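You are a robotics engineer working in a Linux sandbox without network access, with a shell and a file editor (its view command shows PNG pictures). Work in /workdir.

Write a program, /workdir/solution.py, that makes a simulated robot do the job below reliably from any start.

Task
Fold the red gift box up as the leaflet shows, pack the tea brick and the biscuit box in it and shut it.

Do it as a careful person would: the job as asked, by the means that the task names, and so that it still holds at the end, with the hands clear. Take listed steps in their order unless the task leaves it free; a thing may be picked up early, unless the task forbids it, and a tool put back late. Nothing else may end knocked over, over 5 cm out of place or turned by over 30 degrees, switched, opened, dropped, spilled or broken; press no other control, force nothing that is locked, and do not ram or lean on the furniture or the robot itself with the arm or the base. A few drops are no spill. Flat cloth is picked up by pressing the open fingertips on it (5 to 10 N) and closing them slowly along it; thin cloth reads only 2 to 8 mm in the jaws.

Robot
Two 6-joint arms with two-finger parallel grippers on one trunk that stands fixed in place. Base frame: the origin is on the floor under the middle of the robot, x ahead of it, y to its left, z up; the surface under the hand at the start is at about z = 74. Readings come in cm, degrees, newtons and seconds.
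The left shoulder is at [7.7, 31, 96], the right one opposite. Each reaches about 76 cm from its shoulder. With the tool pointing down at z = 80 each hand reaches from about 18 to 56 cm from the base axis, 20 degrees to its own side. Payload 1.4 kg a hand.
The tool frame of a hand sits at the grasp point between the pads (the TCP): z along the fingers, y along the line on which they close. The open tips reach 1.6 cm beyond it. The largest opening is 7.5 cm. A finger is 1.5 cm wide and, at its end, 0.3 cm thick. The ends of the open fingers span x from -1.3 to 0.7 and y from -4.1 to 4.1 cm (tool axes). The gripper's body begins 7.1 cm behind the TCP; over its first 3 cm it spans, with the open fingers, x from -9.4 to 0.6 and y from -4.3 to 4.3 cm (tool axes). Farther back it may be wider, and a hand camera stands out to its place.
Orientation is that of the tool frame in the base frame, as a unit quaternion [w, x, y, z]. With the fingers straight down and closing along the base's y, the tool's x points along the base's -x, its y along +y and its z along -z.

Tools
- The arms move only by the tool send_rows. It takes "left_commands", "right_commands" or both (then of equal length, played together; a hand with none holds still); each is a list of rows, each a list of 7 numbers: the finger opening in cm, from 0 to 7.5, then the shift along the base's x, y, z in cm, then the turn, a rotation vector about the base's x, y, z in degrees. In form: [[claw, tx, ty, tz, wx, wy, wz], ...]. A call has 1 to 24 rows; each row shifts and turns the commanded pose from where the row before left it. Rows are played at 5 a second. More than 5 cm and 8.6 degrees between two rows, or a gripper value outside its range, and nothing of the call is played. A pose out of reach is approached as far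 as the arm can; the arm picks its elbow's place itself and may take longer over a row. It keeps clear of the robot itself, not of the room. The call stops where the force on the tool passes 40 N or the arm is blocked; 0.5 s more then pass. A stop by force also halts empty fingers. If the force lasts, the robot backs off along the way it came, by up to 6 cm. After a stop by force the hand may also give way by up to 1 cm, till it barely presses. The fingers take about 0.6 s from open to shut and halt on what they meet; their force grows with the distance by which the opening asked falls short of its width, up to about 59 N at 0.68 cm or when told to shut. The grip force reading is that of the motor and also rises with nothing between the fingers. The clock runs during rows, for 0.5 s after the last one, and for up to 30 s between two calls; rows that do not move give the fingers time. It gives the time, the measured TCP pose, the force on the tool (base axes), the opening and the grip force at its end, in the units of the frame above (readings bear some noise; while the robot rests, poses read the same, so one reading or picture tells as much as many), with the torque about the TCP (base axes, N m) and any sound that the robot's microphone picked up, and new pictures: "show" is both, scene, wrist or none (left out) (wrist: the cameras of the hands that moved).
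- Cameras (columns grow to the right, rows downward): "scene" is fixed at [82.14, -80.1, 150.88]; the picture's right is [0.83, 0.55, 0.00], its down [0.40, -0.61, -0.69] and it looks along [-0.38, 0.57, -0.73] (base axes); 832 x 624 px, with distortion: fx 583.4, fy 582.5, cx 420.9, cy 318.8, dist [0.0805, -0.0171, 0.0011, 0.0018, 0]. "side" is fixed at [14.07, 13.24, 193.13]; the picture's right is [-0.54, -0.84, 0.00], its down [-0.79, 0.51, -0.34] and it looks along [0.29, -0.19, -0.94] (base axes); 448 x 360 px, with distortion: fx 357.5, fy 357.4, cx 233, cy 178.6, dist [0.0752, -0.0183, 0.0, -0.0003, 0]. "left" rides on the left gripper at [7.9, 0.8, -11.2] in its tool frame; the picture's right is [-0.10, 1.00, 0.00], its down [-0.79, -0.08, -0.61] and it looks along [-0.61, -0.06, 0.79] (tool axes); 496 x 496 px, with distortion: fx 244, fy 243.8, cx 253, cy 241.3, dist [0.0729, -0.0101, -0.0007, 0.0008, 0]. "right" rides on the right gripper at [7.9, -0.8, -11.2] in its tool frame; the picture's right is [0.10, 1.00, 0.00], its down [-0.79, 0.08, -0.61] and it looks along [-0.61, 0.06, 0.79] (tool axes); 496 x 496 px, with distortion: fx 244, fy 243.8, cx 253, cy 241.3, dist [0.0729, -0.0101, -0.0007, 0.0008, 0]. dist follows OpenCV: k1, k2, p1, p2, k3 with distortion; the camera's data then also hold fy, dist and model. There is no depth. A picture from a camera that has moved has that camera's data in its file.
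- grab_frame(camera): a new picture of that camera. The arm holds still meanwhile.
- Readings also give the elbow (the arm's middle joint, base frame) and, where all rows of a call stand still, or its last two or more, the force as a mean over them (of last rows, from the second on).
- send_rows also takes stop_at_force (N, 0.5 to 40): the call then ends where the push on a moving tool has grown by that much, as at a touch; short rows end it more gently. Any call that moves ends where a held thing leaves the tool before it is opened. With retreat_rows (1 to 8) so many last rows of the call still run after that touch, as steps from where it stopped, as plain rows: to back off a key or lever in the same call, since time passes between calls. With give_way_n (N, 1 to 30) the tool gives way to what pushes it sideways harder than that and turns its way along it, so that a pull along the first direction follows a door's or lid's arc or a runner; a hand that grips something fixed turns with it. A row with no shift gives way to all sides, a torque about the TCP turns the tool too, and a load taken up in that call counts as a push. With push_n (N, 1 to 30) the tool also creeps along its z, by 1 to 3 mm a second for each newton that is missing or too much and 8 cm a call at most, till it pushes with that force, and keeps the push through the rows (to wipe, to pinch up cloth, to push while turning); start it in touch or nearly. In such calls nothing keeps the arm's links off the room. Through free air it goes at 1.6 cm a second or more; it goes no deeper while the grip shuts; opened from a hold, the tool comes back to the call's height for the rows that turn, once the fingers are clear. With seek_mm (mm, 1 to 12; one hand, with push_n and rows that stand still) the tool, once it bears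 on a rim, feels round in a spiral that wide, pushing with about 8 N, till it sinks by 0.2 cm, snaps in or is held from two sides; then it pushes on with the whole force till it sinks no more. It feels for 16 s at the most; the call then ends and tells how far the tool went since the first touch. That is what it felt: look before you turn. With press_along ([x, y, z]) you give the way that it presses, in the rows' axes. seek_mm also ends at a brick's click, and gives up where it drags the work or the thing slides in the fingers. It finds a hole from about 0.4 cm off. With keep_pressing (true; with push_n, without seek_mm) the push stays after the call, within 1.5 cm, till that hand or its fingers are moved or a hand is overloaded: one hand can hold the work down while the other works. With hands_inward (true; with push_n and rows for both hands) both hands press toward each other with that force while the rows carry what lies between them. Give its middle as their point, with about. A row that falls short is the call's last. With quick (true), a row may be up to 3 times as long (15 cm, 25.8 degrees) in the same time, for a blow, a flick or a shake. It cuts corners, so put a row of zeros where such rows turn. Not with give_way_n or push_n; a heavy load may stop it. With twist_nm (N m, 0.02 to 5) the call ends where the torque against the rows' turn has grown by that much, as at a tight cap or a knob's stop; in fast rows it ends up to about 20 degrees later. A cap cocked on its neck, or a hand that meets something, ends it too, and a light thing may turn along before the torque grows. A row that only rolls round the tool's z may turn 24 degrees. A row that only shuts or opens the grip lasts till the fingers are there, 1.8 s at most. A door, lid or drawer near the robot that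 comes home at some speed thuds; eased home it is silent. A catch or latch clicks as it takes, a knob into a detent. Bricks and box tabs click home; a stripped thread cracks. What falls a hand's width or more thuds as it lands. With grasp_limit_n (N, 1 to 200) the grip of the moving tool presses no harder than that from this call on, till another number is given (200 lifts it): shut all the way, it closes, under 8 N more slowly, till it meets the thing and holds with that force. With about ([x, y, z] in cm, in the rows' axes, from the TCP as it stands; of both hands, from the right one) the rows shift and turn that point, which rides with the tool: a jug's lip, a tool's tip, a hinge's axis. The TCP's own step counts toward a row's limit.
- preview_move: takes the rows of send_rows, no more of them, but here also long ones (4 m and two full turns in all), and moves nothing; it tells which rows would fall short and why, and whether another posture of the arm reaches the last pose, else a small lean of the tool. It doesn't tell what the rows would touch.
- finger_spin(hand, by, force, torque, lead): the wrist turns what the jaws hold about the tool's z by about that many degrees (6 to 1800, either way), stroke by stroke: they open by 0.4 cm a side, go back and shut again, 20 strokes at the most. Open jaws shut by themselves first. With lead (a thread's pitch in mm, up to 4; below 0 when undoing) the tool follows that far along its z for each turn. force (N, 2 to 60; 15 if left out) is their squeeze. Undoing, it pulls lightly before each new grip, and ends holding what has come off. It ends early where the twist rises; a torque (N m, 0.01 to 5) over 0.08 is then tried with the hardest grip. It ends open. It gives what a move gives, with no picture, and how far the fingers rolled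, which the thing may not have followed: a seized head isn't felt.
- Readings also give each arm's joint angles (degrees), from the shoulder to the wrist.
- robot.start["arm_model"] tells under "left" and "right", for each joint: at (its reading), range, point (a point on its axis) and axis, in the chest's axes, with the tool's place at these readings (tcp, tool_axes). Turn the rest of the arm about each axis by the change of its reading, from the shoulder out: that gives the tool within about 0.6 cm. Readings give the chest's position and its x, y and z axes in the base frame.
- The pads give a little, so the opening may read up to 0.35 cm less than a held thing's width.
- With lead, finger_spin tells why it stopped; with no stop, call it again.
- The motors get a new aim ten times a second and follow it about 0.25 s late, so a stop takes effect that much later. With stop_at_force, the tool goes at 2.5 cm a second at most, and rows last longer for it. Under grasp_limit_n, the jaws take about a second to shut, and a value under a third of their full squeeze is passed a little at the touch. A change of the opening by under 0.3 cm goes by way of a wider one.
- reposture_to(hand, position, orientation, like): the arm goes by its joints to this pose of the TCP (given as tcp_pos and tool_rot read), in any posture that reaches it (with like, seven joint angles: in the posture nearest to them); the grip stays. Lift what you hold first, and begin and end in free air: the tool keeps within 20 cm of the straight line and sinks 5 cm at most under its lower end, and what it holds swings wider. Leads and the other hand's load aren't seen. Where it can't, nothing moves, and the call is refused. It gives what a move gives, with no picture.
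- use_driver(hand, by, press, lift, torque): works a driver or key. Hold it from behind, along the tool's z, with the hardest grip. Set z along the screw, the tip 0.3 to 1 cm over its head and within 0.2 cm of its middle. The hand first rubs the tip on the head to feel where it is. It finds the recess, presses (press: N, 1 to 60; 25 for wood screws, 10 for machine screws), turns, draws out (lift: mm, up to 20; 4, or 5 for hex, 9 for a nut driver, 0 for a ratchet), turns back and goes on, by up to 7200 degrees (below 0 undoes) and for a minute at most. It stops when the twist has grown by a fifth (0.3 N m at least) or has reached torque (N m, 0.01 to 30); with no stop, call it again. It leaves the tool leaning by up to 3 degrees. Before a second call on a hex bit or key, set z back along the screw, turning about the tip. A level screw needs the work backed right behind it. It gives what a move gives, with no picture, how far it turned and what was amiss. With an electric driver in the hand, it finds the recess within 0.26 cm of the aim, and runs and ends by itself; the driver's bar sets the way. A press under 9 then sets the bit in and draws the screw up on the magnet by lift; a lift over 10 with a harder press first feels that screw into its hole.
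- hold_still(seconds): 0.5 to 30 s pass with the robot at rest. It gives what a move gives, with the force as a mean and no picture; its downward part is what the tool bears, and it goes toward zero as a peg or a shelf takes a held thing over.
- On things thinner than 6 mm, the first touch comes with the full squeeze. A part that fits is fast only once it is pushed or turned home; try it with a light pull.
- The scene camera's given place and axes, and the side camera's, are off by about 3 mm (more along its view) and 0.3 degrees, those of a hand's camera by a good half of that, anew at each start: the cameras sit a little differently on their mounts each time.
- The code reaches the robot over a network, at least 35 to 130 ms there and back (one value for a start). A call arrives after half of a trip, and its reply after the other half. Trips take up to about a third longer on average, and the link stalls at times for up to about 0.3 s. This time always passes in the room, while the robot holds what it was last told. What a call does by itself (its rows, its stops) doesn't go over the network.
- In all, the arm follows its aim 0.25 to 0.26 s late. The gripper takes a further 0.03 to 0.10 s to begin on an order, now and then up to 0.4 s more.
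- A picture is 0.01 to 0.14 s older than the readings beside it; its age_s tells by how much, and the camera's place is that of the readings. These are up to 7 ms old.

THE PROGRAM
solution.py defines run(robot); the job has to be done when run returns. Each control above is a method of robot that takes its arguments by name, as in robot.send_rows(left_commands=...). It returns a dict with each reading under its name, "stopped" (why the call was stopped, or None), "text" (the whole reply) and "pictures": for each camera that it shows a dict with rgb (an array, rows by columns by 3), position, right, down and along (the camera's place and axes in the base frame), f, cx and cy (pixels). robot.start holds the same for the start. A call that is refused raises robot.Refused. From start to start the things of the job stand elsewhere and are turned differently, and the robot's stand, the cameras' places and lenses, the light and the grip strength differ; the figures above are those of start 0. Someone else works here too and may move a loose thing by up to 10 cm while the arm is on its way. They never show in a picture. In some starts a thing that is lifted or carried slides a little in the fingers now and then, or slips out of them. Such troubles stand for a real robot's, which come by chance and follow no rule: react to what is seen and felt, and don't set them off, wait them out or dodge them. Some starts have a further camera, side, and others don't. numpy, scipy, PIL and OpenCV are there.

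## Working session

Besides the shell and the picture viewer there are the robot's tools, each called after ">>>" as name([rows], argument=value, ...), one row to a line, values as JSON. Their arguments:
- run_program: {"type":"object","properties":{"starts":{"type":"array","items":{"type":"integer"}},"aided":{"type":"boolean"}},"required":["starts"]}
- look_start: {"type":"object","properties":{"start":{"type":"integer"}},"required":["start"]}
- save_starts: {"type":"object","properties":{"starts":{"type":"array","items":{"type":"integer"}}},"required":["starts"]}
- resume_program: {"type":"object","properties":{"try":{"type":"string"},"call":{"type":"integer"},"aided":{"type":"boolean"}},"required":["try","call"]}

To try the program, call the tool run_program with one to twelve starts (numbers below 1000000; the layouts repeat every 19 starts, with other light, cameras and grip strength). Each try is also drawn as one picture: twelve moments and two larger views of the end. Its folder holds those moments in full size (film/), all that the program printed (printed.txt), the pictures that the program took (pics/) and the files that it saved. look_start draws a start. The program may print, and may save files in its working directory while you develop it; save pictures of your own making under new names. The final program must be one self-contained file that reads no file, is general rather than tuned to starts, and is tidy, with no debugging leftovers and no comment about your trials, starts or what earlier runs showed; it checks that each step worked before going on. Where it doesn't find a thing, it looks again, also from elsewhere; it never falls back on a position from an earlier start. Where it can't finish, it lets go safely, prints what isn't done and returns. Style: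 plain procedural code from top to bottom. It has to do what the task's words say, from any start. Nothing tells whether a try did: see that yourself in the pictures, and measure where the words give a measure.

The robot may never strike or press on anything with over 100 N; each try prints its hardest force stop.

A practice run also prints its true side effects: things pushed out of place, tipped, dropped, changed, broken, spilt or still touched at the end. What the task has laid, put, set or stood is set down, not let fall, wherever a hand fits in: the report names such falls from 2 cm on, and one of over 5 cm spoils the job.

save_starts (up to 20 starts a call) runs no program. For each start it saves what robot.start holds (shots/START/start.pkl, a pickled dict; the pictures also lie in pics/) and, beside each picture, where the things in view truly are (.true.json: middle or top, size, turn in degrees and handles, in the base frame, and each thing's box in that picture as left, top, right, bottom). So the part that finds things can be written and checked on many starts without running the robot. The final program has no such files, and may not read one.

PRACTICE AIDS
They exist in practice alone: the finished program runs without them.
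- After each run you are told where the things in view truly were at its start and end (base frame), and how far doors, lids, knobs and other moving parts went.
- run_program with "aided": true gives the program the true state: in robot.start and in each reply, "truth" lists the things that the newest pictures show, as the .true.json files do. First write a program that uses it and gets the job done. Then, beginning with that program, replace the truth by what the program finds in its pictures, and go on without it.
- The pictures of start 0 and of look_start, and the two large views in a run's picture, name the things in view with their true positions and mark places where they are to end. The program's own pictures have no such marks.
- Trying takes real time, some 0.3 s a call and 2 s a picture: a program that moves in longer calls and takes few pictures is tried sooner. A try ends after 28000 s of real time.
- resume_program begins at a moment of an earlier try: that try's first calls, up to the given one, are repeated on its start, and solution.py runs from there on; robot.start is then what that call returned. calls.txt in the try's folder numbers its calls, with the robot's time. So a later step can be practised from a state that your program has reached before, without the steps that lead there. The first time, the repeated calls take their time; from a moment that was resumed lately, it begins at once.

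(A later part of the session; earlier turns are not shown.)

```bash
cd /workdir && cat dev/k.py dev/v.py
```

```text
import numpy as np
import cv2
from scipy.spatial.transform import Rotation as Rot

HANDS = ("left", "right")
SIDE = {"left": 1.0, "right": -1.0}
TABLE_Z = 74.0

# ---------------------------------------------------------------- arm kinematics
JOINT_LO = np.array([-148.0, -88.0, 2.0, -88.0, 2.0, -118.0])
JOINT_HI = np.array([173.0, 118.0, 175.0, 88.0, 178.0, 118.0])
UPPER, FORE_X, FORE_Z, WRIST = 26.4, 24.5, 6.0, 7.4
TCP_FROM_WRIST = np.array([4.4, 0.0, 16.63])
DOWN = np.diag([-1.0, 1.0, -1.0])


def rot_x(a):
    c, s = np.cos(np.radians(a)), np.sin(np.radians(a))
    return np.array([[1, 0, 0], [0, c, -s], [0, s, c]])


def rot_y(a):
    c, s = np.cos(np.radians(a)), np.sin(np.radians(a))
    return np.array([[c, 0, s], [0, 1, 0], [-s, 0, c]])


def rot_z(a):
    c, s = np.cos(np.radians(a)), np.sin(np.radians(a))
    return np.array([[c, -s, 0], [s, c, 0], [0, 0, 1]])


def arm_chain(hand, q):
    """Points on the six joint axes, the axes, and the tool's place and axes."""
    s = SIDE[hand]
    base = np.array([6.0, 30.0 * s, 96.0])
    r1 = rot_z(-s * q[0])
    shoulder = base + r1[:, 0] * 2.0
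    r2 = r1 @ rot_y(q[1])
    elbow = shoulder + r2[:, 2] * UPPER
    r3 = r2 @ rot_y(q[2] - 90)
    pitch = elbow + r3 @ [FORE_X, 0, FORE_Z]
    r4 = r3 @ rot_y(q[3] - 90)
    wrist = pitch - r4[:, 2] * WRIST
    r5 = r4 @ rot_x(s * (q[4] - 90))
    tool = r5 @ rot_z(s * q[5]) @ DOWN
    points = np.array([base, shoulder, elbow, pitch, wrist, wrist])
    axes = np.array([[0, 0, -s], r1[:, 1], r1[:, 1], r1[:, 1], s * r4[:, 0], s * r5[:, 2]])
    return points, axes, wrist + tool @ TCP_FROM_WRIST, tool


def forward(hand, q):
    return arm_chain(hand, q)[2:]


def inverse(hand, pos, tool):
    """Elbow-up joint angles for a tool pose; the elbow straightens where it is too far."""
    s = SIDE[hand]
    w = pos - tool @ TCP_FROM_WRIST - [6.0, 30.0 * s, 96.0]
    swing = np.degrees(np.arctan2(w[1], w[0]))
    m = rot_z(-swing) @ tool @ DOWN
    lean = np.degrees(np.arctan2(m[0, 2], m[2, 2]))
    yaw = -np.degrees(np.arcsin(np.clip(m[1, 2], -1, 1)))
    roll = np.degrees(np.arctan2(m[1, 0], m[1, 1]))
    x = np.hypot(w[0], w[1]) - 2.0 + WRIST * np.sin(np.radians(lean))
    z = w[2] + WRIST * np.cos(np.radians(lean))
    fore, d = np.hypot(FORE_X, FORE_Z), np.hypot(x, z)
    bend = np.degrees(np.arccos(np.clip((d * d - UPPER ** 2 - fore ** 2) / (2 * UPPER * fore), -1, 1)))
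    lift = np.degrees(np.arctan2(x, z) - np.arctan2(fore * np.sin(np.radians(bend)), UPPER + fore * np.cos(np.radians(bend))))
    elbow = bend + np.degrees(np.arctan2(FORE_Z, FORE_X))
    return np.array([-s * swing, lift, elbow, lean + 180 - lift - elbow, 90 + s * yaw, s * roll])


def joint_room(q):
    """Degrees left to the nearest joint limit, a stretched elbow counting as one."""
    return min(np.min(q - JOINT_LO), np.min(JOINT_HI - q), q[2] - 18.0)


def read_joints(reply, hand):
    return np.delete(np.array(reply[hand + "_joint angles"], float), 2)


def read_pose(reply, hand):
    w, x, y, z = reply[hand + "_tool_rot"]
    return np.array(reply[hand + "_tcp_pos"], float), Rot.from_quat([x, y, z, w]).as_matrix()


def tool_axes(yaw, pitch=0.0, roll=0.0):
    """Fingers down, turned by yaw; pitch leans the tips toward the yaw direction, roll to its left."""
    return rot_z(yaw) @ rot_y(-pitch) @ rot_x(roll) @ DOWN


def turn_between(a, b):
    return Rot.from_matrix(b @ a.T).as_rotvec(degrees=True)

# ---------------------------------------------------------------- the blank
# Box frame: origin under the middle of the floor, x toward the lid, y to the left.
CARD = 0.3


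def mirrored(half):
    return half + [(x, -y) for x, y in reversed(half)]


def blank_panels():
    """name: (parent, point on the crease, its axis, outline when flat)"""
    notch = [(-12.38, -1.12), (-11.59, -0.79), (-11.26, 0.0), (-11.59, 0.79), (-12.38, 1.12)]
    panels = {
        "floor": (None, None, None, mirrored([(-5.9, 9.83), (5.9, 9.83)])),
        "front": ("floor", (-5.9, 0), (0, 1), mirrored([(-12.38, 9.5), (-5.9, 9.5)]) + notch),
        "back": ("floor", (5.9, 0), (0, -1), mirrored([(5.9, 9.5), (12.41, 9.5)])),
        "lid": ("back", (12.41, 0), (0, -1), mirrored([(12.41, 8.7), (23.85, 8.7)])),
        "tuck": ("lid", (23.85, 0), (0, -1),
                 mirrored([(23.85, 8.25), (27.8, 8.25), (28.8, 7.98), (29.53, 7.25), (29.8, 6.25)])),
    }
    ear = [(6.25, 9.5), (6.25, 14.55), (6.65, 14.97), (10.7, 14.97), (12.1, 12.15), (12.1, 9.5)]
    wing = [(12.55, 8.7), (13.0, 9.97), (13.8, 11.27), (15.5, 12.92), (17.75, 14.3), (21.3, 14.3), (23.3, 8.7)]
    for hand, s in SIDE.items():
        for name, parent, y, outline in (
                ("front ear", "front", 9.5, [(-x, y) for x, y in ear]),
                ("back ear", "back", 9.5, ear),
                ("outer", "floor", 9.83, [(-6.04, 9.83), (-6.04, 16.35), (6.04, 16.35), (6.04, 9.83)]),
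                ("top", hand + " outer", 16.32, [(-5.6, 16.32), (-5.6, 17.01), (5.6, 17.01), (5.6, 16.32)]),
                ("inner", hand + " top", 17.01, [(-5.6, 17.01), (-5.35, 23.35), (5.35, 23.35), (5.6, 17.01)]),
                ("wing", "lid", 8.7, wing)):
            panels[hand + " " + name] = (parent, (0, s * y), (s, 0), [(x, s * y) for x, y in outline])
    return panels


PANELS = blank_panels()
NAMES = list(PANELS)


def panel_frames(place, angles):
    """For each panel the turn and shift that take its flat points to the base frame."""
    frames = {"floor": (rot_z(place[2]), np.array([place[0], place[1], TABLE_Z + CARD / 2]))}
    for name, (parent, pivot, axis, _) in PANELS.items():
        if parent:
            a = angles.get(name, 0.0)
            turn = rot_x(a * axis[0]) if axis[0] else rot_y(a * axis[1])
            p = np.array([pivot[0], pivot[1], 0.0])
            r, t = frames[parent]
            frames[name] = (r @ turn, t + r @ (p - turn @ p))
    return frames


def outline_samples(step=0.5):
    """Points along every panel's rim on both faces: panel, point, direction, outward direction."""
    rows = []
    for i, name in enumerate(NAMES):
        poly = np.array(PANELS[name][3], float)
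        ahead = np.roll(poly, -1, 0)
        sense = np.sign(np.sum(poly[:, 0] * ahead[:, 1] - poly[:, 1] * ahead[:, 0]))
        for a, b in zip(poly, ahead):
            length = np.linalg.norm(b - a)
            d = (b - a) / length
            n = max(1, int(round(length / step)))
            for k in range(n):
                for z in (-CARD / 2, CARD / 2):
                    rows.append([i, *(a + d * length * (k + 0.5) / n), z, *d, 0, sense * d[1], -sense * d[0], 0])
    rows = np.array(rows)
    return rows[:, 0].astype(int), rows[:, 1:4], rows[:, 4:7], rows[:, 7:10]


RIM_PANEL, RIM_POINT, RIM_ALONG, RIM_OUT = outline_samples()


def carried(frames, panel, points, shift=True):
    r = np.array([frames[n][0] for n in NAMES])[panel]
    out = np.einsum("nij,nj->ni", r, points)
    return out + np.array([frames[n][1] for n in NAMES])[panel] if shift else out


# ---------------------------------------------------------------- pictures
def make_view(pic):
    """A picture without lens distortion, with its colour measures and its camera."""
    k = np.array([[pic["f"], 0, pic["cx"]], [0, pic.get("fy", pic["f"]), pic["cy"]], [0, 0, 1.0]])
    rgb = cv2.undistort(np.ascontiguousarray(pic["rgb"]), k, np.array(pic.get("dist", np.zeros(5)), float))
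    c = cv2.GaussianBlur(rgb.astype(np.float32), (0, 0), 0.7) + 2.0
    r, g, b = c[..., 0], c[..., 1], c[..., 2]
    red, warm, light = (r - g) / (r + g), (g - b) / (g + b), c.max(2)
    card = (red > 0.35) & (light > 45)
    seen = card.sum() > 300
    return {"k": k, "rgb": rgb, "red": red, "warm": warm, "light": light,
            "level": np.median(red[card]) - 0.16 if seen else 0.29,
            "warm level": np.median(warm[card]) + 0.035 if seen else 0.135, "dark level": 45.0,
            "pos": np.array(pic["position"], float),
            "axes": Rot.from_matrix(np.array([pic["right"], pic["down"], pic["along"]], float).T).as_matrix()}


def to_pixels(k, pos, axes, points):
    c = (points - pos) @ axes
    z = np.maximum(c[..., 2], 1e-3)
    return np.stack([k[0, 0] * c[..., 0] / z + k[0, 2], k[1, 1] * c[..., 1] / z + k[1, 2]], -1), c[..., 2]


def sample(image, uv):
    uv = uv.astype(np.float32)
    if uv.ndim == 2:
        return sample(image, uv[:, None])[:, 0]
    return cv2.remap(image, uv[..., 0], uv[..., 1], cv2.INTER_LINEAR, borderMode=cv2.BORDER_CONSTANT)


def clip_near(points, pos, axes, near=1.5):
    depth = (points - pos) @ axes[:, 2] - near
    if depth.min() > 0:
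        return points
    out = []
    for i in range(len(points)):
        if (depth[i - 1] > 0) != (depth[i] > 0):
            out.append(points[i - 1] + (points[i] - points[i - 1]) * depth[i - 1] / (depth[i - 1] - depth[i]))
        if depth[i] > 0:
            out.append(points[i])
    return np.array(out)


def box_mask(view, pos, axes, frames):
    mask = np.zeros(view["red"].shape, np.uint8)
    for name in NAMES:
        r, t = frames[name]
        flat = np.array(PANELS[name][3], float) @ r[:, :2].T + t
        for z in (-CARD / 2, 0.0, CARD / 2):
            poly = clip_near(flat + z * r[:, 2], pos, axes)
            if len(poly) > 2:
                uv = to_pixels(view["k"], pos, axes, poly)[0]
                cv2.fillPoly(mask, [np.round(uv * 8).astype(np.int32)], 255, cv2.LINE_8, 3)
    return mask


def silhouette(view, pos, axes, frames):
    """The rim points that lie on the box's outline in a view, their pixels and outward normals."""
    world = carried(frames, RIM_PANEL, RIM_POINT)
    uv, depth = to_pixels(view["k"], pos, axes, world)
    d = to_pixels(view["k"], pos, axes, world + 0.1 * carried(frames, RIM_PANEL, RIM_ALONG, False))[0] - uv
    normal = np.stack([d[:, 1], -d[:, 0]], 1) / (np.linalg.norm(d, axis=1, keepdims=True) + 1e-9)
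    inward = to_pixels(view["k"], pos, axes, world - 0.5 * carried(frames, RIM_PANEL, RIM_OUT, False))[0] - uv
    normal *= np.where(np.sum(normal * inward, 1) > 0, -1.0, 1.0)[:, None]
    twin = np.arange(len(uv)) ^ 1
    h, w = view["red"].shape
    keep = (depth > 3) & (np.sum((uv - uv[twin]) * normal, 1) > 0)
    keep &= (uv[:, 0] > 4) & (uv[:, 0] < w - 5) & (uv[:, 1] > 4) & (uv[:, 1] < h - 5)
    index = np.nonzero(keep)[0]
    if len(index):
        mask = box_mask(view, pos, axes, frames)
        free = (sample(mask, uv[index] + 2.2 * normal[index]) < 64) & (sample(mask, uv[index] + 5 * normal[index]) < 64)
        index = index[free]
    return index, uv[index], normal[index]


def find_edges(view, uv, normal, reach):
    """How far along each normal red card gives way to table; nan where it does not."""
    t = np.arange(-reach - 3, reach + 4, dtype=np.float32)
    line = uv[:, None] + normal[:, None] * t[None, :, None]
    red, warm, light = (sample(view[key], line) for key in ("red", "warm", "light"))
    inside, outside = red[:, :-7], red[:, 7:]
    level = view["level"]
    ok = (red[:, 3:-4] >= level) & (red[:, 4:-3] < level) & (inside > level + 0.03) & (outside < level - 0.03)
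    ok &= (warm[:, 7:] > view["warm level"]) & (light[:, 7:] > view["dark level"])
    a, b = red[:, 3:-4], red[:, 4:-3]
    where = t[3:-4] + (a - level) / np.maximum(a - b, 1e-6)
    cost = np.where(ok, np.abs(where), np.inf)
    best = np.argmin(cost, 1)
    rows = np.arange(len(uv))
    return np.where(np.isfinite(cost[rows, best]), where[rows, best], np.nan)
```

```bash
cd /workdir && cat dev/est.py dev/mot.py dev/shape.py
```

```text
# ---------------------------------------------------------------- what is known, and how well
# One state vector holds the errors of both arms (joint offsets, mount of the arm, mount of its
# camera), those of the fixed cameras, the box's place and the angle of every crease.
ARM_AT = {"left": 0, "right": 18}
CAMERA_AT = {"scene": 36, "side": 42}
PLACE_AT = 48
ANGLE_AT = {name: 50 + i for i, name in enumerate(NAMES) if i}
STATE_SIZE = 50 + len(NAMES)
RAD = np.pi / 180
S = {}


def descends(name, root):
    return name == root or (PANELS[name][0] is not None and descends(PANELS[name][0], root))


RIDES_ON = np.array([[descends(name, root) for root in NAMES[1:]] for name in NAMES], float)


def begin(robot):
    arm = [0.7, 0.7, 0.7, 2.8, 2.8, 2.8, 1.2, 0.9, 0.5, 0.3, 0.4, 0.3, 0.17, 0.12, 0.17, 0.2, 0.25, 0.15]
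    fixed = [0.4, 0.4, 0.4, 0.3, 0.3, 0.3]
    S.clear()
    S.update(robot=robot, reply=robot.start, x=np.zeros(STATE_SIZE),
             cov=np.diag(np.array(arm * 2 + fixed * 2 + [2.0, 2.0, 3.0] + [0.05] * (len(NAMES) - 1)) ** 2),
             aim={h: read_pose(robot.start, h) for h in HANDS},
             want={h: read_joints(robot.start, h) for h in HANDS},
             drag={h: np.zeros(6) for h in HANDS},
             push={h: np.zeros(3) for h in HANDS},
             extra={h: np.zeros(3) for h in HANDS},
             gap={h: 7.5 for h in HANDS})


def place():
    return S["x"][PLACE_AT:PLACE_AT + 3]


def angles(x=None):
    x = S["x"] if x is None else x
    return {name: x[i] for name, i in ANGLE_AT.items()}


def expect(index, value, spread):
    """Forget what was known of one figure of the state and put a guess in its place."""
    S["x"][index] = value
    S["cov"][index, :] = S["cov"][:, index] = 0.0
    S["cov"][index, index] = spread ** 2


def loosen_place(cm, degrees):
    for i, spread in enumerate((cm, cm, degrees)):
        S["cov"][PLACE_AT + i, PLACE_AT + i] += spread ** 2


def turned(rotvec):
    return Rot.from_rotvec(np.asarray(rotvec) * RAD).as_matrix()


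def joint_slack(hand, q, x):
    """True joint angles less the read ones: offsets, and sag and play under the arm's weight."""
    points, axes, _, tool = arm_chain(hand, q)
    masses = ((1, (points[1] + points[2]) / 2, 1.3), (2, (points[2] + points[3]) / 2, 1.0),
              (3, (points[3] + points[4]) / 2, 0.45), (5, points[4] + tool @ [0.6, 0, 4.8], 1.1))
    load = np.zeros(6)
    for last, centre, kg in masses:
        arm = centre - points[:last + 1]
        load[:last + 1] += (arm[:, 0] * axes[:last + 1, 1] - arm[:, 1] * axes[:last + 1, 0]) * kg * 0.0981
    slack = np.array([0, 0.05, 0, 0.3, 0.3, 0.3]) * load + np.array([0, 0, 0, 0.13, 0.13, 0.13]) * np.tanh(load / 0.1)
    slack[0] = -0.15 * S["drag"][hand][0]
    return x[ARM_AT[hand]:ARM_AT[hand] + 6] + slack


def arm_mount(hand, x):
    i = ARM_AT[hand]
    r = turned(x[i + 9:i + 12] + [0, -0.7, 0])
    foot = np.array([6.0, 30.0 * SIDE[hand], 96.0])
    return r, foot - r @ foot + x[i + 6:i + 9]


def true_chain(hand, q, x):
    points, axes, pos, tool = arm_chain(hand, q + joint_slack(hand, q, x))
    r, t = arm_mount(hand, x)
    return points @ r.T + t, axes @ r.T, r @ pos + t, r @ tool


def joints_for(hand, pos, tool):
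    """The joint readings at which the tool truly has this pose."""
    r, t = arm_mount(hand, S["x"])
    q = inverse(hand, r.T @ (pos - t), r.T @ tool)
    return q - joint_slack(hand, q, S["x"])


def hand_pose(hand):
    """Where the tool truly is now."""
    return true_chain(hand, inverse(hand, *read_pose(S["reply"], hand)), S["x"])[2:]


def screws(points, axes):
    """Twists (per degree) of turns about axes through points, one to a column."""
    return np.vstack([np.cross(points, axes).T, np.asarray(axes).T]) * RAD


def shifts(axes):
    return np.vstack([np.asarray(axes).T, np.zeros((3, len(axes)))])


def view_pose(view, x, wobble):
    """A camera's true place and axes, and how they move with the state and with its own wobble."""
    name = view["name"]
    moves = np.zeros((6, STATE_SIZE))
    if name in HANDS:
        i = ARM_AT[name]
        points, axes, tcp, tool = true_chain(name, view["q"], x)
        pos = tcp + tool @ (view["mount pos"] + x[i + 12:i + 15])
        frame = tool @ turned(x[i + 15:i + 18]) @ view["mount axes"]
        moves[:, i:i + 18] = np.hstack([screws(points, axes), shifts(np.eye(3)), screws([points[0]] * 3, np.eye(3)),
                                        shifts(tool.T), screws([pos] * 3, tool.T)])
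    else:
        i = CAMERA_AT[name]
        pos, frame = view["pos"] + x[i:i + 3], turned(x[i + 3:i + 6]) @ view["axes"]
        moves[:, i:i + 6] = np.hstack([shifts(np.eye(3)), screws([pos] * 3, np.eye(3))])
    own = np.hstack([shifts(np.eye(3)), screws([pos] * 3, np.eye(3))])
    return pos + wobble[:3], turned(wobble[3:]) @ frame, moves, own


def views_of(reply):
    views = []
    for name, pic in reply["pictures"].items():
        view = make_view(pic)
        view["name"] = name
        view["wobble"] = np.array([0.06] * 3 + [0.13] * 3) if name in HANDS else np.full(6, 0.01)
        if name in HANDS:
            pos, tool = read_pose(reply, name)
            view.update({"q": inverse(name, pos, tool), "mount pos": tool.T @ (view["pos"] - pos),
                         "mount axes": tool.T @ view["axes"]})
        views.append(view)
    return views


def edge_terms(view, x, wobble, cov, least, most):
    """Offsets between the box's outline and the picture's edges, and their derivatives."""
    pos, axes, moves, own = view_pose(view, x, wobble)
    frames = panel_frames(x[PLACE_AT:PLACE_AT + 3], angles(x))
    index, uv, normal = silhouette(view, pos, axes, frames)
    if len(index) < 4:
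        return None
    panel = RIM_PANEL[index]
    world = carried(frames, panel, RIM_POINT[index])
    c = (world - pos) @ axes
    g = np.stack([normal[:, 0], normal[:, 1], -np.sum(normal * c[:, :2], 1) / c[:, 2]], 1)
    g = (g * view["k"][0, 0] / c[:, 2:]) @ axes.T
    wrench = np.hstack([g, np.cross(world, g)])
    jac = -wrench @ moves
    jac[:, PLACE_AT:PLACE_AT + 3] = wrench @ np.hstack([shifts(np.eye(3)[:2]), screws([frames["floor"][1]], [[0, 0, 1]])])
    pivots = [frames[n][0] @ [*PANELS[n][1], 0] + frames[n][1] for n in NAMES[1:]]
    creases = [frames[n][0] @ [*PANELS[n][2], 0] for n in NAMES[1:]]
    jac[:, PLACE_AT + 3:] = (wrench @ screws(pivots, creases)) * RIDES_ON[panel]
    doubt = np.sqrt(np.sum((jac @ cov) * jac, 1))
    reach = np.clip(3 * doubt + 2, least, most)
    offset = find_edges(view, uv, normal, int(np.ceil(reach.max())))
    ok = np.abs(np.nan_to_num(offset, nan=1e3)) <= reach
    return offset[ok], jac[ok], -wrench[ok] @ own, reach[ok], panel[ok], len(index)


def fit_views(views, steps=(60, 45, 30, 20, 12, 8, 5, 3, 3)):
    """Bring the state into line with the outline of the box in these views. Returns the share of it found."""
    n = STATE_SIZE
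    size = n + 6 * len(views)
    prior = np.zeros((size, size))
    prior[:n, :n] = np.linalg.inv(S["cov"])
    prior[n:, n:] = np.diag(np.concatenate([v["wobble"] for v in views]) ** -2.0)
    start = np.r_[S["x"], np.zeros(size - n)]
    x = start.copy()
    for most in steps:
        info, pull, found, sought = prior.copy(), prior @ (start - x), 0, 0
        for k, view in enumerate(views):
            own = slice(n + 6 * k, n + 6 * k + 6)
            terms = edge_terms(view, x[:n], x[own], S["cov"], 3, most)
            if terms:
                offset, jac, jac_own, reach, panel, count = terms
                full = np.zeros((len(offset), size))
                full[:, :n], full[:, own] = jac, jac_own
                scale = np.maximum(reach / 4, 0.7)
                weight = 0.15 / (scale ** 2 + offset ** 2)
                info += full.T @ (full * weight[:, None])
                pull += full.T @ (weight * offset)
                found, sought = found + np.sum(np.abs(offset) < 1.5), sought + count
        x += np.linalg.solve(info, pull)
    S["x"], S["cov"] = x[:n], np.linalg.inv(info)[:n, :n]
    for k, view in enumerate(views):
        view["true pos"], view["true axes"] = view_pose(view, S["x"], x[n + 6 * k:n + 6 * k + 6])[:2]
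    return found / max(sought, 1)

# ---------------------------------------------------------------- moving
STICK = np.array([0.24, 0.8, 0.6, 0.45, 0.5, 0.42])  # degrees by which friction holds each joint back
STIFF = np.array([70.0, 70.0, 80.0, 14.0, 14.0, 8.0])  # N m per radian of each joint's servo
TIP = np.array([0.0, 0.0, 1.75])  # end of the shut fingers in the tool frame
NO_FORCE = np.zeros(3)


class Trouble(Exception):
    pass


def to_base(point):
    """A point of the box frame (z from the table up) in the base frame."""
    return rot_z(place()[2]) @ np.asarray(point, float) + [place()[0], place()[1], TABLE_Z]


def to_box(point):
    return rot_z(place()[2]).T @ (point - [place()[0], place()[1], TABLE_Z])


def way(point, lean, gap=0.0, finger=0, force=NO_FORCE, at=(0, 0, 0)):
    """A waypoint in the box frame: the fingertips (or that of one finger) on a point, pushing with a force."""
    turn = rot_z(place()[2])
    tool = turn @ (lean if np.ndim(lean) == 2 else tool_axes(*lean))
    return to_base(point) - tool @ (TIP + [0, finger * gap / 2, 0] + at), tool, gap, turn @ np.asarray(force, float)


def aimed(hand):
    return (*true_chain(hand, S["want"][hand], S["x"])[2:], S["gap"][hand], S["push"][hand])


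def reachable(hand, pose, room=2.0):
    return joint_room(joints_for(hand, *pose[:2])) >= room


def lead_for(hand, q, force):
    """Degrees by which the joints must be led for the fingertips to push with this force."""
    points, axes, pos, tool = arm_chain(hand, q)
    return np.degrees(np.sum(axes * np.cross(pos + tool @ TIP - points, force), 1) / 100 / STIFF)


def play(tracks, show="none", **options):
    """Run lists of (joints, opening, force), one to a row, leading each joint by its friction and its load."""
    for hand, track in tracks.items():
        tight = min((row[0] for row in track), key=joint_room)
        if joint_room(tight) < 0.8:
            raise Trouble("a pose lies out of the %s arm's reach %s" % (hand, np.round(tight)))
    steps = {}
    for hand, track in tracks.items():
        steps[hand], S["extra"][hand] = [], NO_FORCE
        for q, gap, force in track:
            S["drag"][hand] = np.clip(S["drag"][hand] + (q - S["want"][hand]) / 0.1, -1, 1)
            pos, tool = forward(hand, q + STICK * S["drag"][hand] + lead_for(hand, q, force))
            old_pos, old_tool = S["aim"][hand]
            steps[hand].append(np.r_[gap, pos - old_pos, turn_between(old_tool, tool)])
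            S["aim"][hand], S["want"][hand], S["gap"][hand], S["push"][hand] = (pos, tool), q, gap, force
    rows = {hand: [] for hand in tracks}
    for row in zip(*steps.values()):
        parts = int(max(max(np.linalg.norm(r[1:4]) / 4.8, np.linalg.norm(r[4:]) / 8.4) for r in row)) + 1
        for hand, r in zip(steps, row):
            rows[hand] += [[float(v) for v in (r[0], *(r[1:] / parts))]] * parts
    count = len(next(iter(rows.values())))
    for first in range(0, count, 24):
        reply = S["robot"].send_rows(show=show if first + 24 >= count else "none", **options,
                                     **{hand + "_commands": rows[hand][first:first + 24] for hand in rows})
        S["reply"] = reply
        note(reply, tracks)
        short = [key for key in reply if "out of reach" in key]
        if reply["stopped"] or short:
            for hand in tracks:
                S["aim"][hand], S["want"][hand] = read_pose(reply, hand), read_joints(reply, hand)
                S["drag"][hand], S["push"][hand] = np.zeros(6), NO_FORCE
            raise Trouble(reply["stopped"] or reply[short[0]])
    return reply


def move(speed=12.0, rest=0, show="none", **paths):
    """Take the hands through lists of waypoints, in straight lines and in step with each other."""
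    paths = {hand: [aimed(hand)] + (path if isinstance(path, list) else [path]) for hand, path in paths.items()}
    tracks = {hand: [] for hand in paths}
    for k in range(1, max(len(path) for path in paths.values())):
        legs = {hand: (path[min(k - 1, len(path) - 1)], path[min(k, len(path) - 1)]) for hand, path in paths.items()}
        count = max(max(np.linalg.norm(b[0] - a[0]) * 5 / speed, np.linalg.norm(turn_between(a[1], b[1])) / min(6.0, speed),
                        abs(b[2] - a[2]) / 2.0, np.linalg.norm(b[3] - a[3]) / 6.0) for a, b in legs.values())
        count = max(1, int(np.ceil(count - 1e-6)))
        for hand, (a, b) in legs.items():
            turn = turn_between(a[1], b[1])
            for f in np.arange(1, count + 1) / count:
                tool = turned(turn * f) @ a[1]
                tip = (a[0] + a[1] @ TIP) * (1 - f) + (b[0] + b[1] @ TIP) * f
                tracks[hand].append((joints_for(hand, tip - tool @ TIP, tool), a[2] + (b[2] - a[2]) * f, a[3] + (b[3] - a[3]) * f))
    for hand, track in tracks.items():
        track += [track[-1] if track else (S["want"][hand], S["gap"][hand], S["push"][hand])] * rest
    return play(tracks, show)


def swing(rest=0, show="none", **targets):
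    """Take the hands to waypoints through free air, turning the joints evenly."""
    goal = {hand: joints_for(hand, *target[:2]) for hand, target in targets.items()}
    count = 1
    while True:
        tracks = {hand: [S["want"][hand] + (q - S["want"][hand]) * i / count for i in range(count + 1)]
                  for hand, q in goal.items()}
        poses = [[forward(hand, q) for q in track] for hand, track in tracks.items()]
        if all(np.linalg.norm(b[0] - a[0]) < 3.2 and np.linalg.norm(turn_between(a[1], b[1])) < 6.0
               for row in poses for a, b in zip(row, row[1:])):
            break
        count += 1
    return play({hand: [(q, targets[hand][2], NO_FORCE) for q in track[1:] + [track[-1]] * rest]
                 for hand, track in tracks.items()}, show)


def tip_now(hand, finger=0, at=(0, 0, 0)):
    pos, tool = hand_pose(hand)
    return to_box(pos + tool @ (TIP + [0, finger * S["gap"][hand] / 2, 0] + at))


def tip_aimed(hand, finger=0, at=(0, 0, 0)):
    pos, tool = aimed(hand)[:2]
    return to_box(pos + tool @ (TIP + [0, finger * S["gap"][hand] / 2, 0] + at))


def missing_force(hand):
    """The further push (box frame) that would bring the fingertips to where they are aimed."""
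    q = S["want"][hand]
    points, axes, pos, tool = arm_chain(hand, q)
    levers = np.cross(axes, pos + tool @ TIP - points)
    give = levers.T @ (levers / STIFF[:, None]) / 100
    return rot_z(-place()[2]) @ np.linalg.solve(give, rot_z(place()[2]) @ (tip_aimed(hand) - tip_now(hand)))


def nudge(hand, waypoint, speed=8.0, gain=0.7, most=12.0):
    """Go to a waypoint against an unknown load, with the push that was missing at the ones before."""
    extra = S["extra"][hand]
    move(speed, **{hand: (*waypoint[:3], waypoint[3] + extra)})
    trace(hand)
    S["extra"][hand] = extra + gain * rot_z(place()[2]) @ missing_force(hand)
    if np.linalg.norm(S["extra"][hand]) > most:
        raise Trouble("the %s hand is held back" % hand)


def wait(seconds):
    S["reply"] = S["robot"].hold_still(seconds=seconds)
    note(S["reply"], {})

# ---------------------------------------------------------------- the arms' bulk, as balls
def balls(a, b, r0, r1=None, step=1.5):
    n = max(1, int(np.ceil(np.linalg.norm(np.subtract(b, a)) / step)))
    return [[*(np.array(a) + np.subtract(b, a) * i / n), r0 + ((r0 if r1 is None else r1) - r0) * i / n] for i in range(n + 1)]


GRIPPER = np.array(balls((-4.4, -4.6, -7.6), (-4.4, 4.6, -7.6), 1.8) + balls((-7.6, -3.2, -7.6), (-7.6, 3.2, -7.6), 1.8)
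                   + balls((-1.2, -3.2, -7.6), (-1.2, 3.2, -7.6), 1.8) + balls((-4.4, 0, -10.5), (-4.4, 0, -19), 3.1)
                   + balls((-2, 0, -12), (7.9, 0, -12), 0.8) + [[8.6, 0, -12.0, 1.9], [-8.3, 0, -10.5, 1.8]])
FINGER = np.array(balls((-0.4, 0.1, 1.55), (0.4, 0.1, 1.55), 0.2, step=0.4) + balls((0.3, 0.15, 1.2), (0, 1.2, -4.6), 0.25, 1.3, 0.7)
                  + balls((-0.7, 0.15, 1.2), (-7.8, 1.2, -4.9), 0.25, 1.3, 0.7) + balls((-2, 1.1, -4.2), (-5.5, 1.1, -4.5), 1.2))
WRIST_BALLS = np.array(balls((0, 0, 0), (0, 0, -4), 3.2) + balls((0, 0, -WRIST), (6.5, 0, -WRIST), 3.6) + balls((0, -1.5, 0), (0, 1.5, 0), 3.5))
FOREARM = np.array(balls((3, -1.3, 5.5), (FORE_X, -1.5, FORE_Z), 2.8, step=2) + balls((3, 1.3, 5.5), (FORE_X, 1.5, FORE_Z), 2.8, step=2)
                   + balls((0, -2, 0), (0, 2, 0), 3.8) + balls((0, 0, 0), (3, 0, 5), 3.8))
UPPER_ARM = np.array(balls((0, 0, 2), (0, 0, UPPER), 3.0, step=2.5))


def hand_balls(pos, tool, gap):
    local = np.vstack([GRIPPER] + [(FINGER + [0, gap / 2, 0, 0]) * [1, s, 1, 1] for s in (1, -1)])
    return np.c_[local[:, :3] @ tool.T + pos, local[:, 3]]


def arm_balls(hand, q, gap=0.0):
    points, axes, pos, tool = arm_chain(hand, q)
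    r1 = rot_z(-SIDE[hand] * q[0])
    parts = ((UPPER_ARM, r1 @ rot_y(q[1]), points[1]), (FOREARM, r1 @ rot_y(q[1] + q[2] - 90), points[2]),
             (WRIST_BALLS, r1 @ rot_y(q[1] + q[2] + q[3] - 180), points[3]))
    return np.vstack([np.c_[b[:, :3] @ r.T + t, b[:, 3]] for b, r, t in parts] + [hand_balls(pos, tool, gap)])


def room_between(a, b):
    return np.min(np.linalg.norm(a[:, None, :3] - b[None, :, :3], axis=2) - a[:, None, 3] - b[None, :, 3])
```

```bash
cd /workdir && cat dev/steps.py dev/e.py
```

```text
# ---------------------------------------------------------------- steps
PAD = (0.6, 0, 0)  # the corner of a fingertip that a forward lean sets on the table


def both(make):
    return {hand: make(hand) for hand in HANDS}


def other(hand):
    return HANDS[hand == "left"]


def set_place(value):
    S["x"][PLACE_AT:PLACE_AT + 3] = value


def guess(spread, **folds):
    for name, value in folds.items():
        expect(ANGLE_AT[name.replace("_", " ")], value, spread)


def stops(start, end, step):
    return np.linspace(start, end, int(abs(end - start) / step) + 2)[1:]


def turned_about(waypoint, point, turn, gap=None, force=NO_FORCE):
    """A waypoint carried round a point of the box frame."""
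    frame = rot_z(place()[2])
    r, c = frame @ turn @ frame.T, to_base(point)
    return c + r @ (waypoint[0] - c), r @ waypoint[1], waypoint[2] if gap is None else gap, frame @ np.asarray(force, float)


def home(hand):
    return np.array([30, 32 * SIDE[hand], 94.0]), tool_axes(-30 * SIDE[hand], 10), 0.0, NO_FORCE


def raised(hand, by, gap=None):
    pos, tool, old_gap, _ = aimed(hand)
    return pos + [0, 0, by], tool, old_gap if gap is None else gap, NO_FORCE


def look(reply=None):
    share = fit_views(views_of(reply or S["reply"]))
    seen(share)
    return share


def edge_way(hand, x, crease, r, angle, force=(0, 0), out=0.0, z0=0.0, drag=NO_FORCE):
    """One fingertip at the end of a flap that stands at this angle; the force is inward and upward."""
    s = SIDE[hand]
    point = (x, s * (crease + r * np.cos(angle * RAD) + out), z0 + r * np.sin(angle * RAD))
    tool = rot_x(s * 0.4 * angle) @ tool_axes(7 * s, 5, -9 * s)
    return way(point, tool, 3.4, int(s), np.array([0, -s * force[0], force[1]]) + drag, PAD)


def edge_tip(hand):
    return tip_now(hand, int(SIDE[hand]), PAD)


def land_at_ends(x, reach):
    """Set a fingertip of each hand on the table at opposite ends of the blank."""
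    swing(**both(lambda h: edge_way(h, x, reach, 0, 0, out=1.2, z0=5)))
    move(8, **both(lambda h: edge_way(h, x, reach, 0, 0, out=1.2, z0=1.0)))
    move(1.5, **both(lambda h: edge_way(h, x, reach, 0, 0, (0, -3), 1.2)))


def leave_ends(x, reach):
    move(8, **both(lambda h: edge_way(h, x, reach, 0, 0, out=2.5, z0=max(edge_tip(h)[2], 0.3))))
    move(12, 1, "both", **both(lambda h: raised(h, 8)))
    loosen_place(0.7, 2.5)


def carry(goal, x, reach):
    land_at_ends(x, reach)
    move(4, **both(lambda h: edge_way(h, x, reach, 0, 0, (6, -3))))
    paths, start = both(lambda h: []), place().copy()
    for f in np.linspace(0, 1, 6)[1:]:
        before = both(lambda h: to_base((x, SIDE[h] * reach, 0)))
        set_place(start + f * (goal - start))
        for h in HANDS:
            step = to_box(before[h]) - (x, SIDE[h] * reach, 0)
            paths[h].append(edge_way(h, x, reach, 0, 0, (6, -3), drag=-3.0 * step / max(np.linalg.norm(step), 0.2)))
    move(5, 1, **paths)
    leave_ends(x, reach)


def pry(x, crease, r, lift, knee, angle, squeeze=9.0):
    """Squeeze the blank end to end and bend both flaps up by the friction on their ends."""
    def edge(hand, a, force):
        return edge_way(hand, x, crease, r, a, force, 0.0, z0[hand])

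    def load(a):
        return squeeze, min(lift, 0.6 + a * lift / knee) / np.cos(a * RAD) - squeeze * np.tan(a * RAD)

    land_at_ends(x, crease + r)
    move(3, 1, **both(lambda h: [edge_way(h, x, crease, r, 0, (inward, -5)) for inward in (4, squeeze)]))
    z0 = both(lambda h: edge_tip(h)[2])
    asked, got = both(lambda h: 0.0), both(lambda h: 0.0)
    for _ in range(11):
        for h in HANDS:
            asked[h] += np.clip(0.9 * (angle + 3 - got[h]), 0, 8)
        move(3, 1, **both(lambda h: edge(h, asked[h], load(got[h]))))
        got = both(lambda h: np.degrees(np.arcsin(np.clip((edge_tip(h)[2] - z0[h]) / r, 0, 1))))
        dev("pry", *got.values())
        slipped = edge_tip("left")[1] - edge_tip("right")[1] < sum(crease + r * np.cos(got[h] * RAD) for h in HANDS) - 3
        if slipped or min(got.values()) > angle - 2:
            break
    move(3, **both(lambda h: [edge(h, got[h] - 15, load(got[h] - 15)), edge(h, got[h] - 15, (0, 0))]))
    leave_ends(x, crease + r)


def park_dev(hand, name, spot, start=11):
    import json, glob
    t = [t for f in glob.glob("/workdir/shots/%d/pics/*.true.json" % start) for t in json.load(open(f))["things"] if t["name"] == name][0]
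    yaw = (t["yaw"] + 90) % 180 - 90
    def grip(xy, z, yaw, gap):
        tool = tool_axes(yaw, 25)
        return np.array([*xy, TABLE_Z + z]) - tool @ TIP, tool, gap, NO_FORCE
    swing(**{hand: grip(t["centre"][:2], 9, yaw, 7.5)})
    move(8, 1, **{hand: grip(t["centre"][:2], 0.8, yaw, 7.5)})
    move(8, 3, **{hand: grip(t["centre"][:2], 0.8, yaw, 0.0)})
    move(10, **{hand: [grip(t["centre"][:2], 2.2, yaw, 0.0), grip(spot, 2.2, 0, 0.0), grip(spot, 0.7, 0, 0.0)]})
    move(8, 2, **{hand: grip(spot, 0.7, 0, 7.5)})
    move(12, **{hand: raised(hand, 9)})
    swing(**{hand: home(hand)})


def press(hand, point, lean, force):
    """Hold the box down with shut fingertips."""
    swing(**{hand: way((*point, 8), lean)})
    move(8, **{hand: way((*point, 1.3), lean)})
    move(1.5, **{hand: way((*point, 0.5), lean, force=(0, 0, -3))})
    move(8, **{hand: way((*point, 0.5), lean, force=(0, 0, -force))})


def let_go(hand, by=9):
    move(10, **{hand: [raised(hand, 0), raised(hand, by)]})


def crease_back_ear(hand):
    """Fold a back ear flat onto the lying wall, so that it springs back to upright."""
    s, name = SIDE[hand], hand + " back ear"

    def behind(angle, force=0.0):
        along, normal = rot_x(s * angle) @ [0, s, 0], rot_x(s * angle) @ [0, 0, 1]
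        lean = (10 * s, 0, -s * np.interp(angle, (90, 170), (35, 15)))
        return way([9, 9.5 * s, 0.15] + 4.2 * along - 0.45 * normal, lean, force=force * normal)

    press(other(hand), (9, -4 * s), (-90 * s, 20, 40 * s), 18)
    swing(**{hand: way((9, 18 * s, 5), (10 * s, 0, -35 * s))})
    move(8, **{hand: [way((9, y * s, 0.6), (10 * s, 0, -35 * s)) for y in (16.5, 14.2)]})
    guess(4, **{name: 172})
    move(10, **{hand: [behind(a, 2) for a in stops(15, 174, 15)]})
    wait(5)
    guess(6, **{name: 94})
    move(12, **{hand: [behind(a) for a in stops(174, 75, 20)]})
    move(14, **{hand: raised(hand, 9)})


def grip_ear(hand, tilt, pitch):
    """Take a standing back ear between the pads; the wall stands at this tilt."""
    s, e = SIDE[hand], angles()[hand + " back ear"]

    def on_ear(height, gap):
        point = [5.9, 0, 0.15] + rot_y(-tilt) @ [2.6, s * (9.5 + 3.9 * np.cos(e * RAD)), height]
        return way(point, (0, pitch, 0), gap)

    swing(**{hand: on_ear(9, 4)})
    move(10, **{hand: on_ear(2.8, 4)})
    move(10, 3, **{hand: on_ear(2.8, 0)})
    return aimed(hand)


def loosen_front(hand):
    """Keep the front wall on the table and tip the floor up by a back ear, which starts the front crease."""
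    s, holder = SIDE[hand], other(hand)
    press(holder, (-8.3, -1 * s), (-20 * s, 0, 30 * s), 15)
    grip = grip_ear(hand, 0, -8)

    def tipped(angle, force=0.0):
        return turned_about(grip, (-5.9, 0, 0.15), rot_y(-angle), force=rot_y(-angle - 15) @ [0, 0, force])

    move(8, 3, **{hand: [tipped(a, 2.5) for a in stops(0, 58, 10)]})
    dev("tipped")
    move(10, **{hand: [tipped(a, 0.5) for a in stops(58, 22, 10)]})
    guess(6, front=26)
    move(8, **{holder: [raised(holder, 0), way((-9, -3 * s, 7), (-20 * s, 0, 30 * s))]})
    move(8, **{hand: [tipped(a) for a in stops(22, 0, 10)]})
    move(10, 2, **{hand: raised(hand, 0, 4)})
    move(12, 1, "both", **{hand: raised(hand, 9), holder: raised(holder, 5)})
    loosen_place(0.6, 2)


def crease_front_wall(hand, depth):
    """Fold the front wall down over the floor with the nearer of the open fingers."""
    s, start = SIDE[hand], angles()["front"]

    def behind(angle, force=0.0, r=None):
        along, normal = rot_y(angle) @ [-1, 0, 0], rot_y(angle) @ [0, 0, 1]
        r = np.interp(angle, (30, 90), (5.7, 5.0)) if r is None else r
        lean = (-90 * s, 20, s * np.interp(angle, (50, 110), (27, 10)))
        return way([-5.9, 4 * s, 0.15] + r * along - 0.4 * normal, lean, 7.5, -int(s), force * normal)

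    press(other(hand), (2.6, -3.5 * s), (20 * s, 10, 30 * s), 20)
    swing(**{hand: raised_from(behind(start - 12, r=7.3), 7)})
    move(8, **{hand: behind(start - 12, r=7.3)})
    for angle in (start - 8, *stops(start - 8, depth, 16), depth):
        guess(5, front=max(angle, start))
        nudge(hand, behind(angle, np.interp(angle, (start - 8, 55), (0, 4))))
    wait(12)
    guess(6, front=0.57 * depth)
    move(10, **{hand: [behind(a, np.interp(a, (90, depth), (0, 3))) for a in stops(depth, 75, 20)]})
    move(14, 1, "both", **{hand: raised(hand, 9)})


def raised_from(waypoint, by):
    return (waypoint[0] + [0, 0, by], *waypoint[1:])


def crease_front_ear(hand, depth):
    """Pinch a front ear from above and twist it round toward its standing wall."""
    s, name = SIDE[hand], hand + " front ear"

    def held(angle, gap, z=3.3, lead=0.0):
        point = [-5.9, 9.5 * s, z] + rot_z(-s * angle) @ [0, 4.0 * s, 0]
        return way(point, (s * (90 - angle - lead), 0, 0), gap)

    press(other(hand), (3, -5 * s), (20 * s, 10, 35 * s), 15)
    swing(**{hand: held(3, 4, 10, 17)})
    move(10, **{hand: held(3, 4, 3.3, 17)})
    move(8, 2, **{hand: held(20, 0)})
    guess(4, **{name: depth})
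    move(8, **{hand: [held(a, 0) for a in stops(20, depth, 12)]})
    dev("twisted")
    wait(15)
    guess(6, **{name: 0.58 * depth})
    move(10, **{hand: [held(a, 0) for a in stops(depth, 0.58 * depth, 12)]})
    move(10, 1, **{hand: raised(hand, 0, 3)})
    move(14, 1, "both", **{hand: raised(hand, 9)})
def main():
    first('036_start11',43)
    QUIET[0]=True
    pry(8.3,9.5,5.47,2,20,34)
    guess(5,left_back_ear=15,right_back_ear=15); look()
    for h in HANDS:
        crease_back_ear(h); let_go(other(h))
    move(12,1,'both',**both(lambda h: raised(h,1))); loosen_place(.4,1); look()
    loosen_front('left'); look()
    QUIET[0]=False; WATCH[:]=['F','LFe','RFe']
    crease_front_wall('left',160); loosen_place(.3,1); look(); let_go('right')
    for h in HANDS:
        crease_front_ear(h,152); loosen_place(.3,1); guess(3,front=angles()['front']); look(); let_go(other(h))
```

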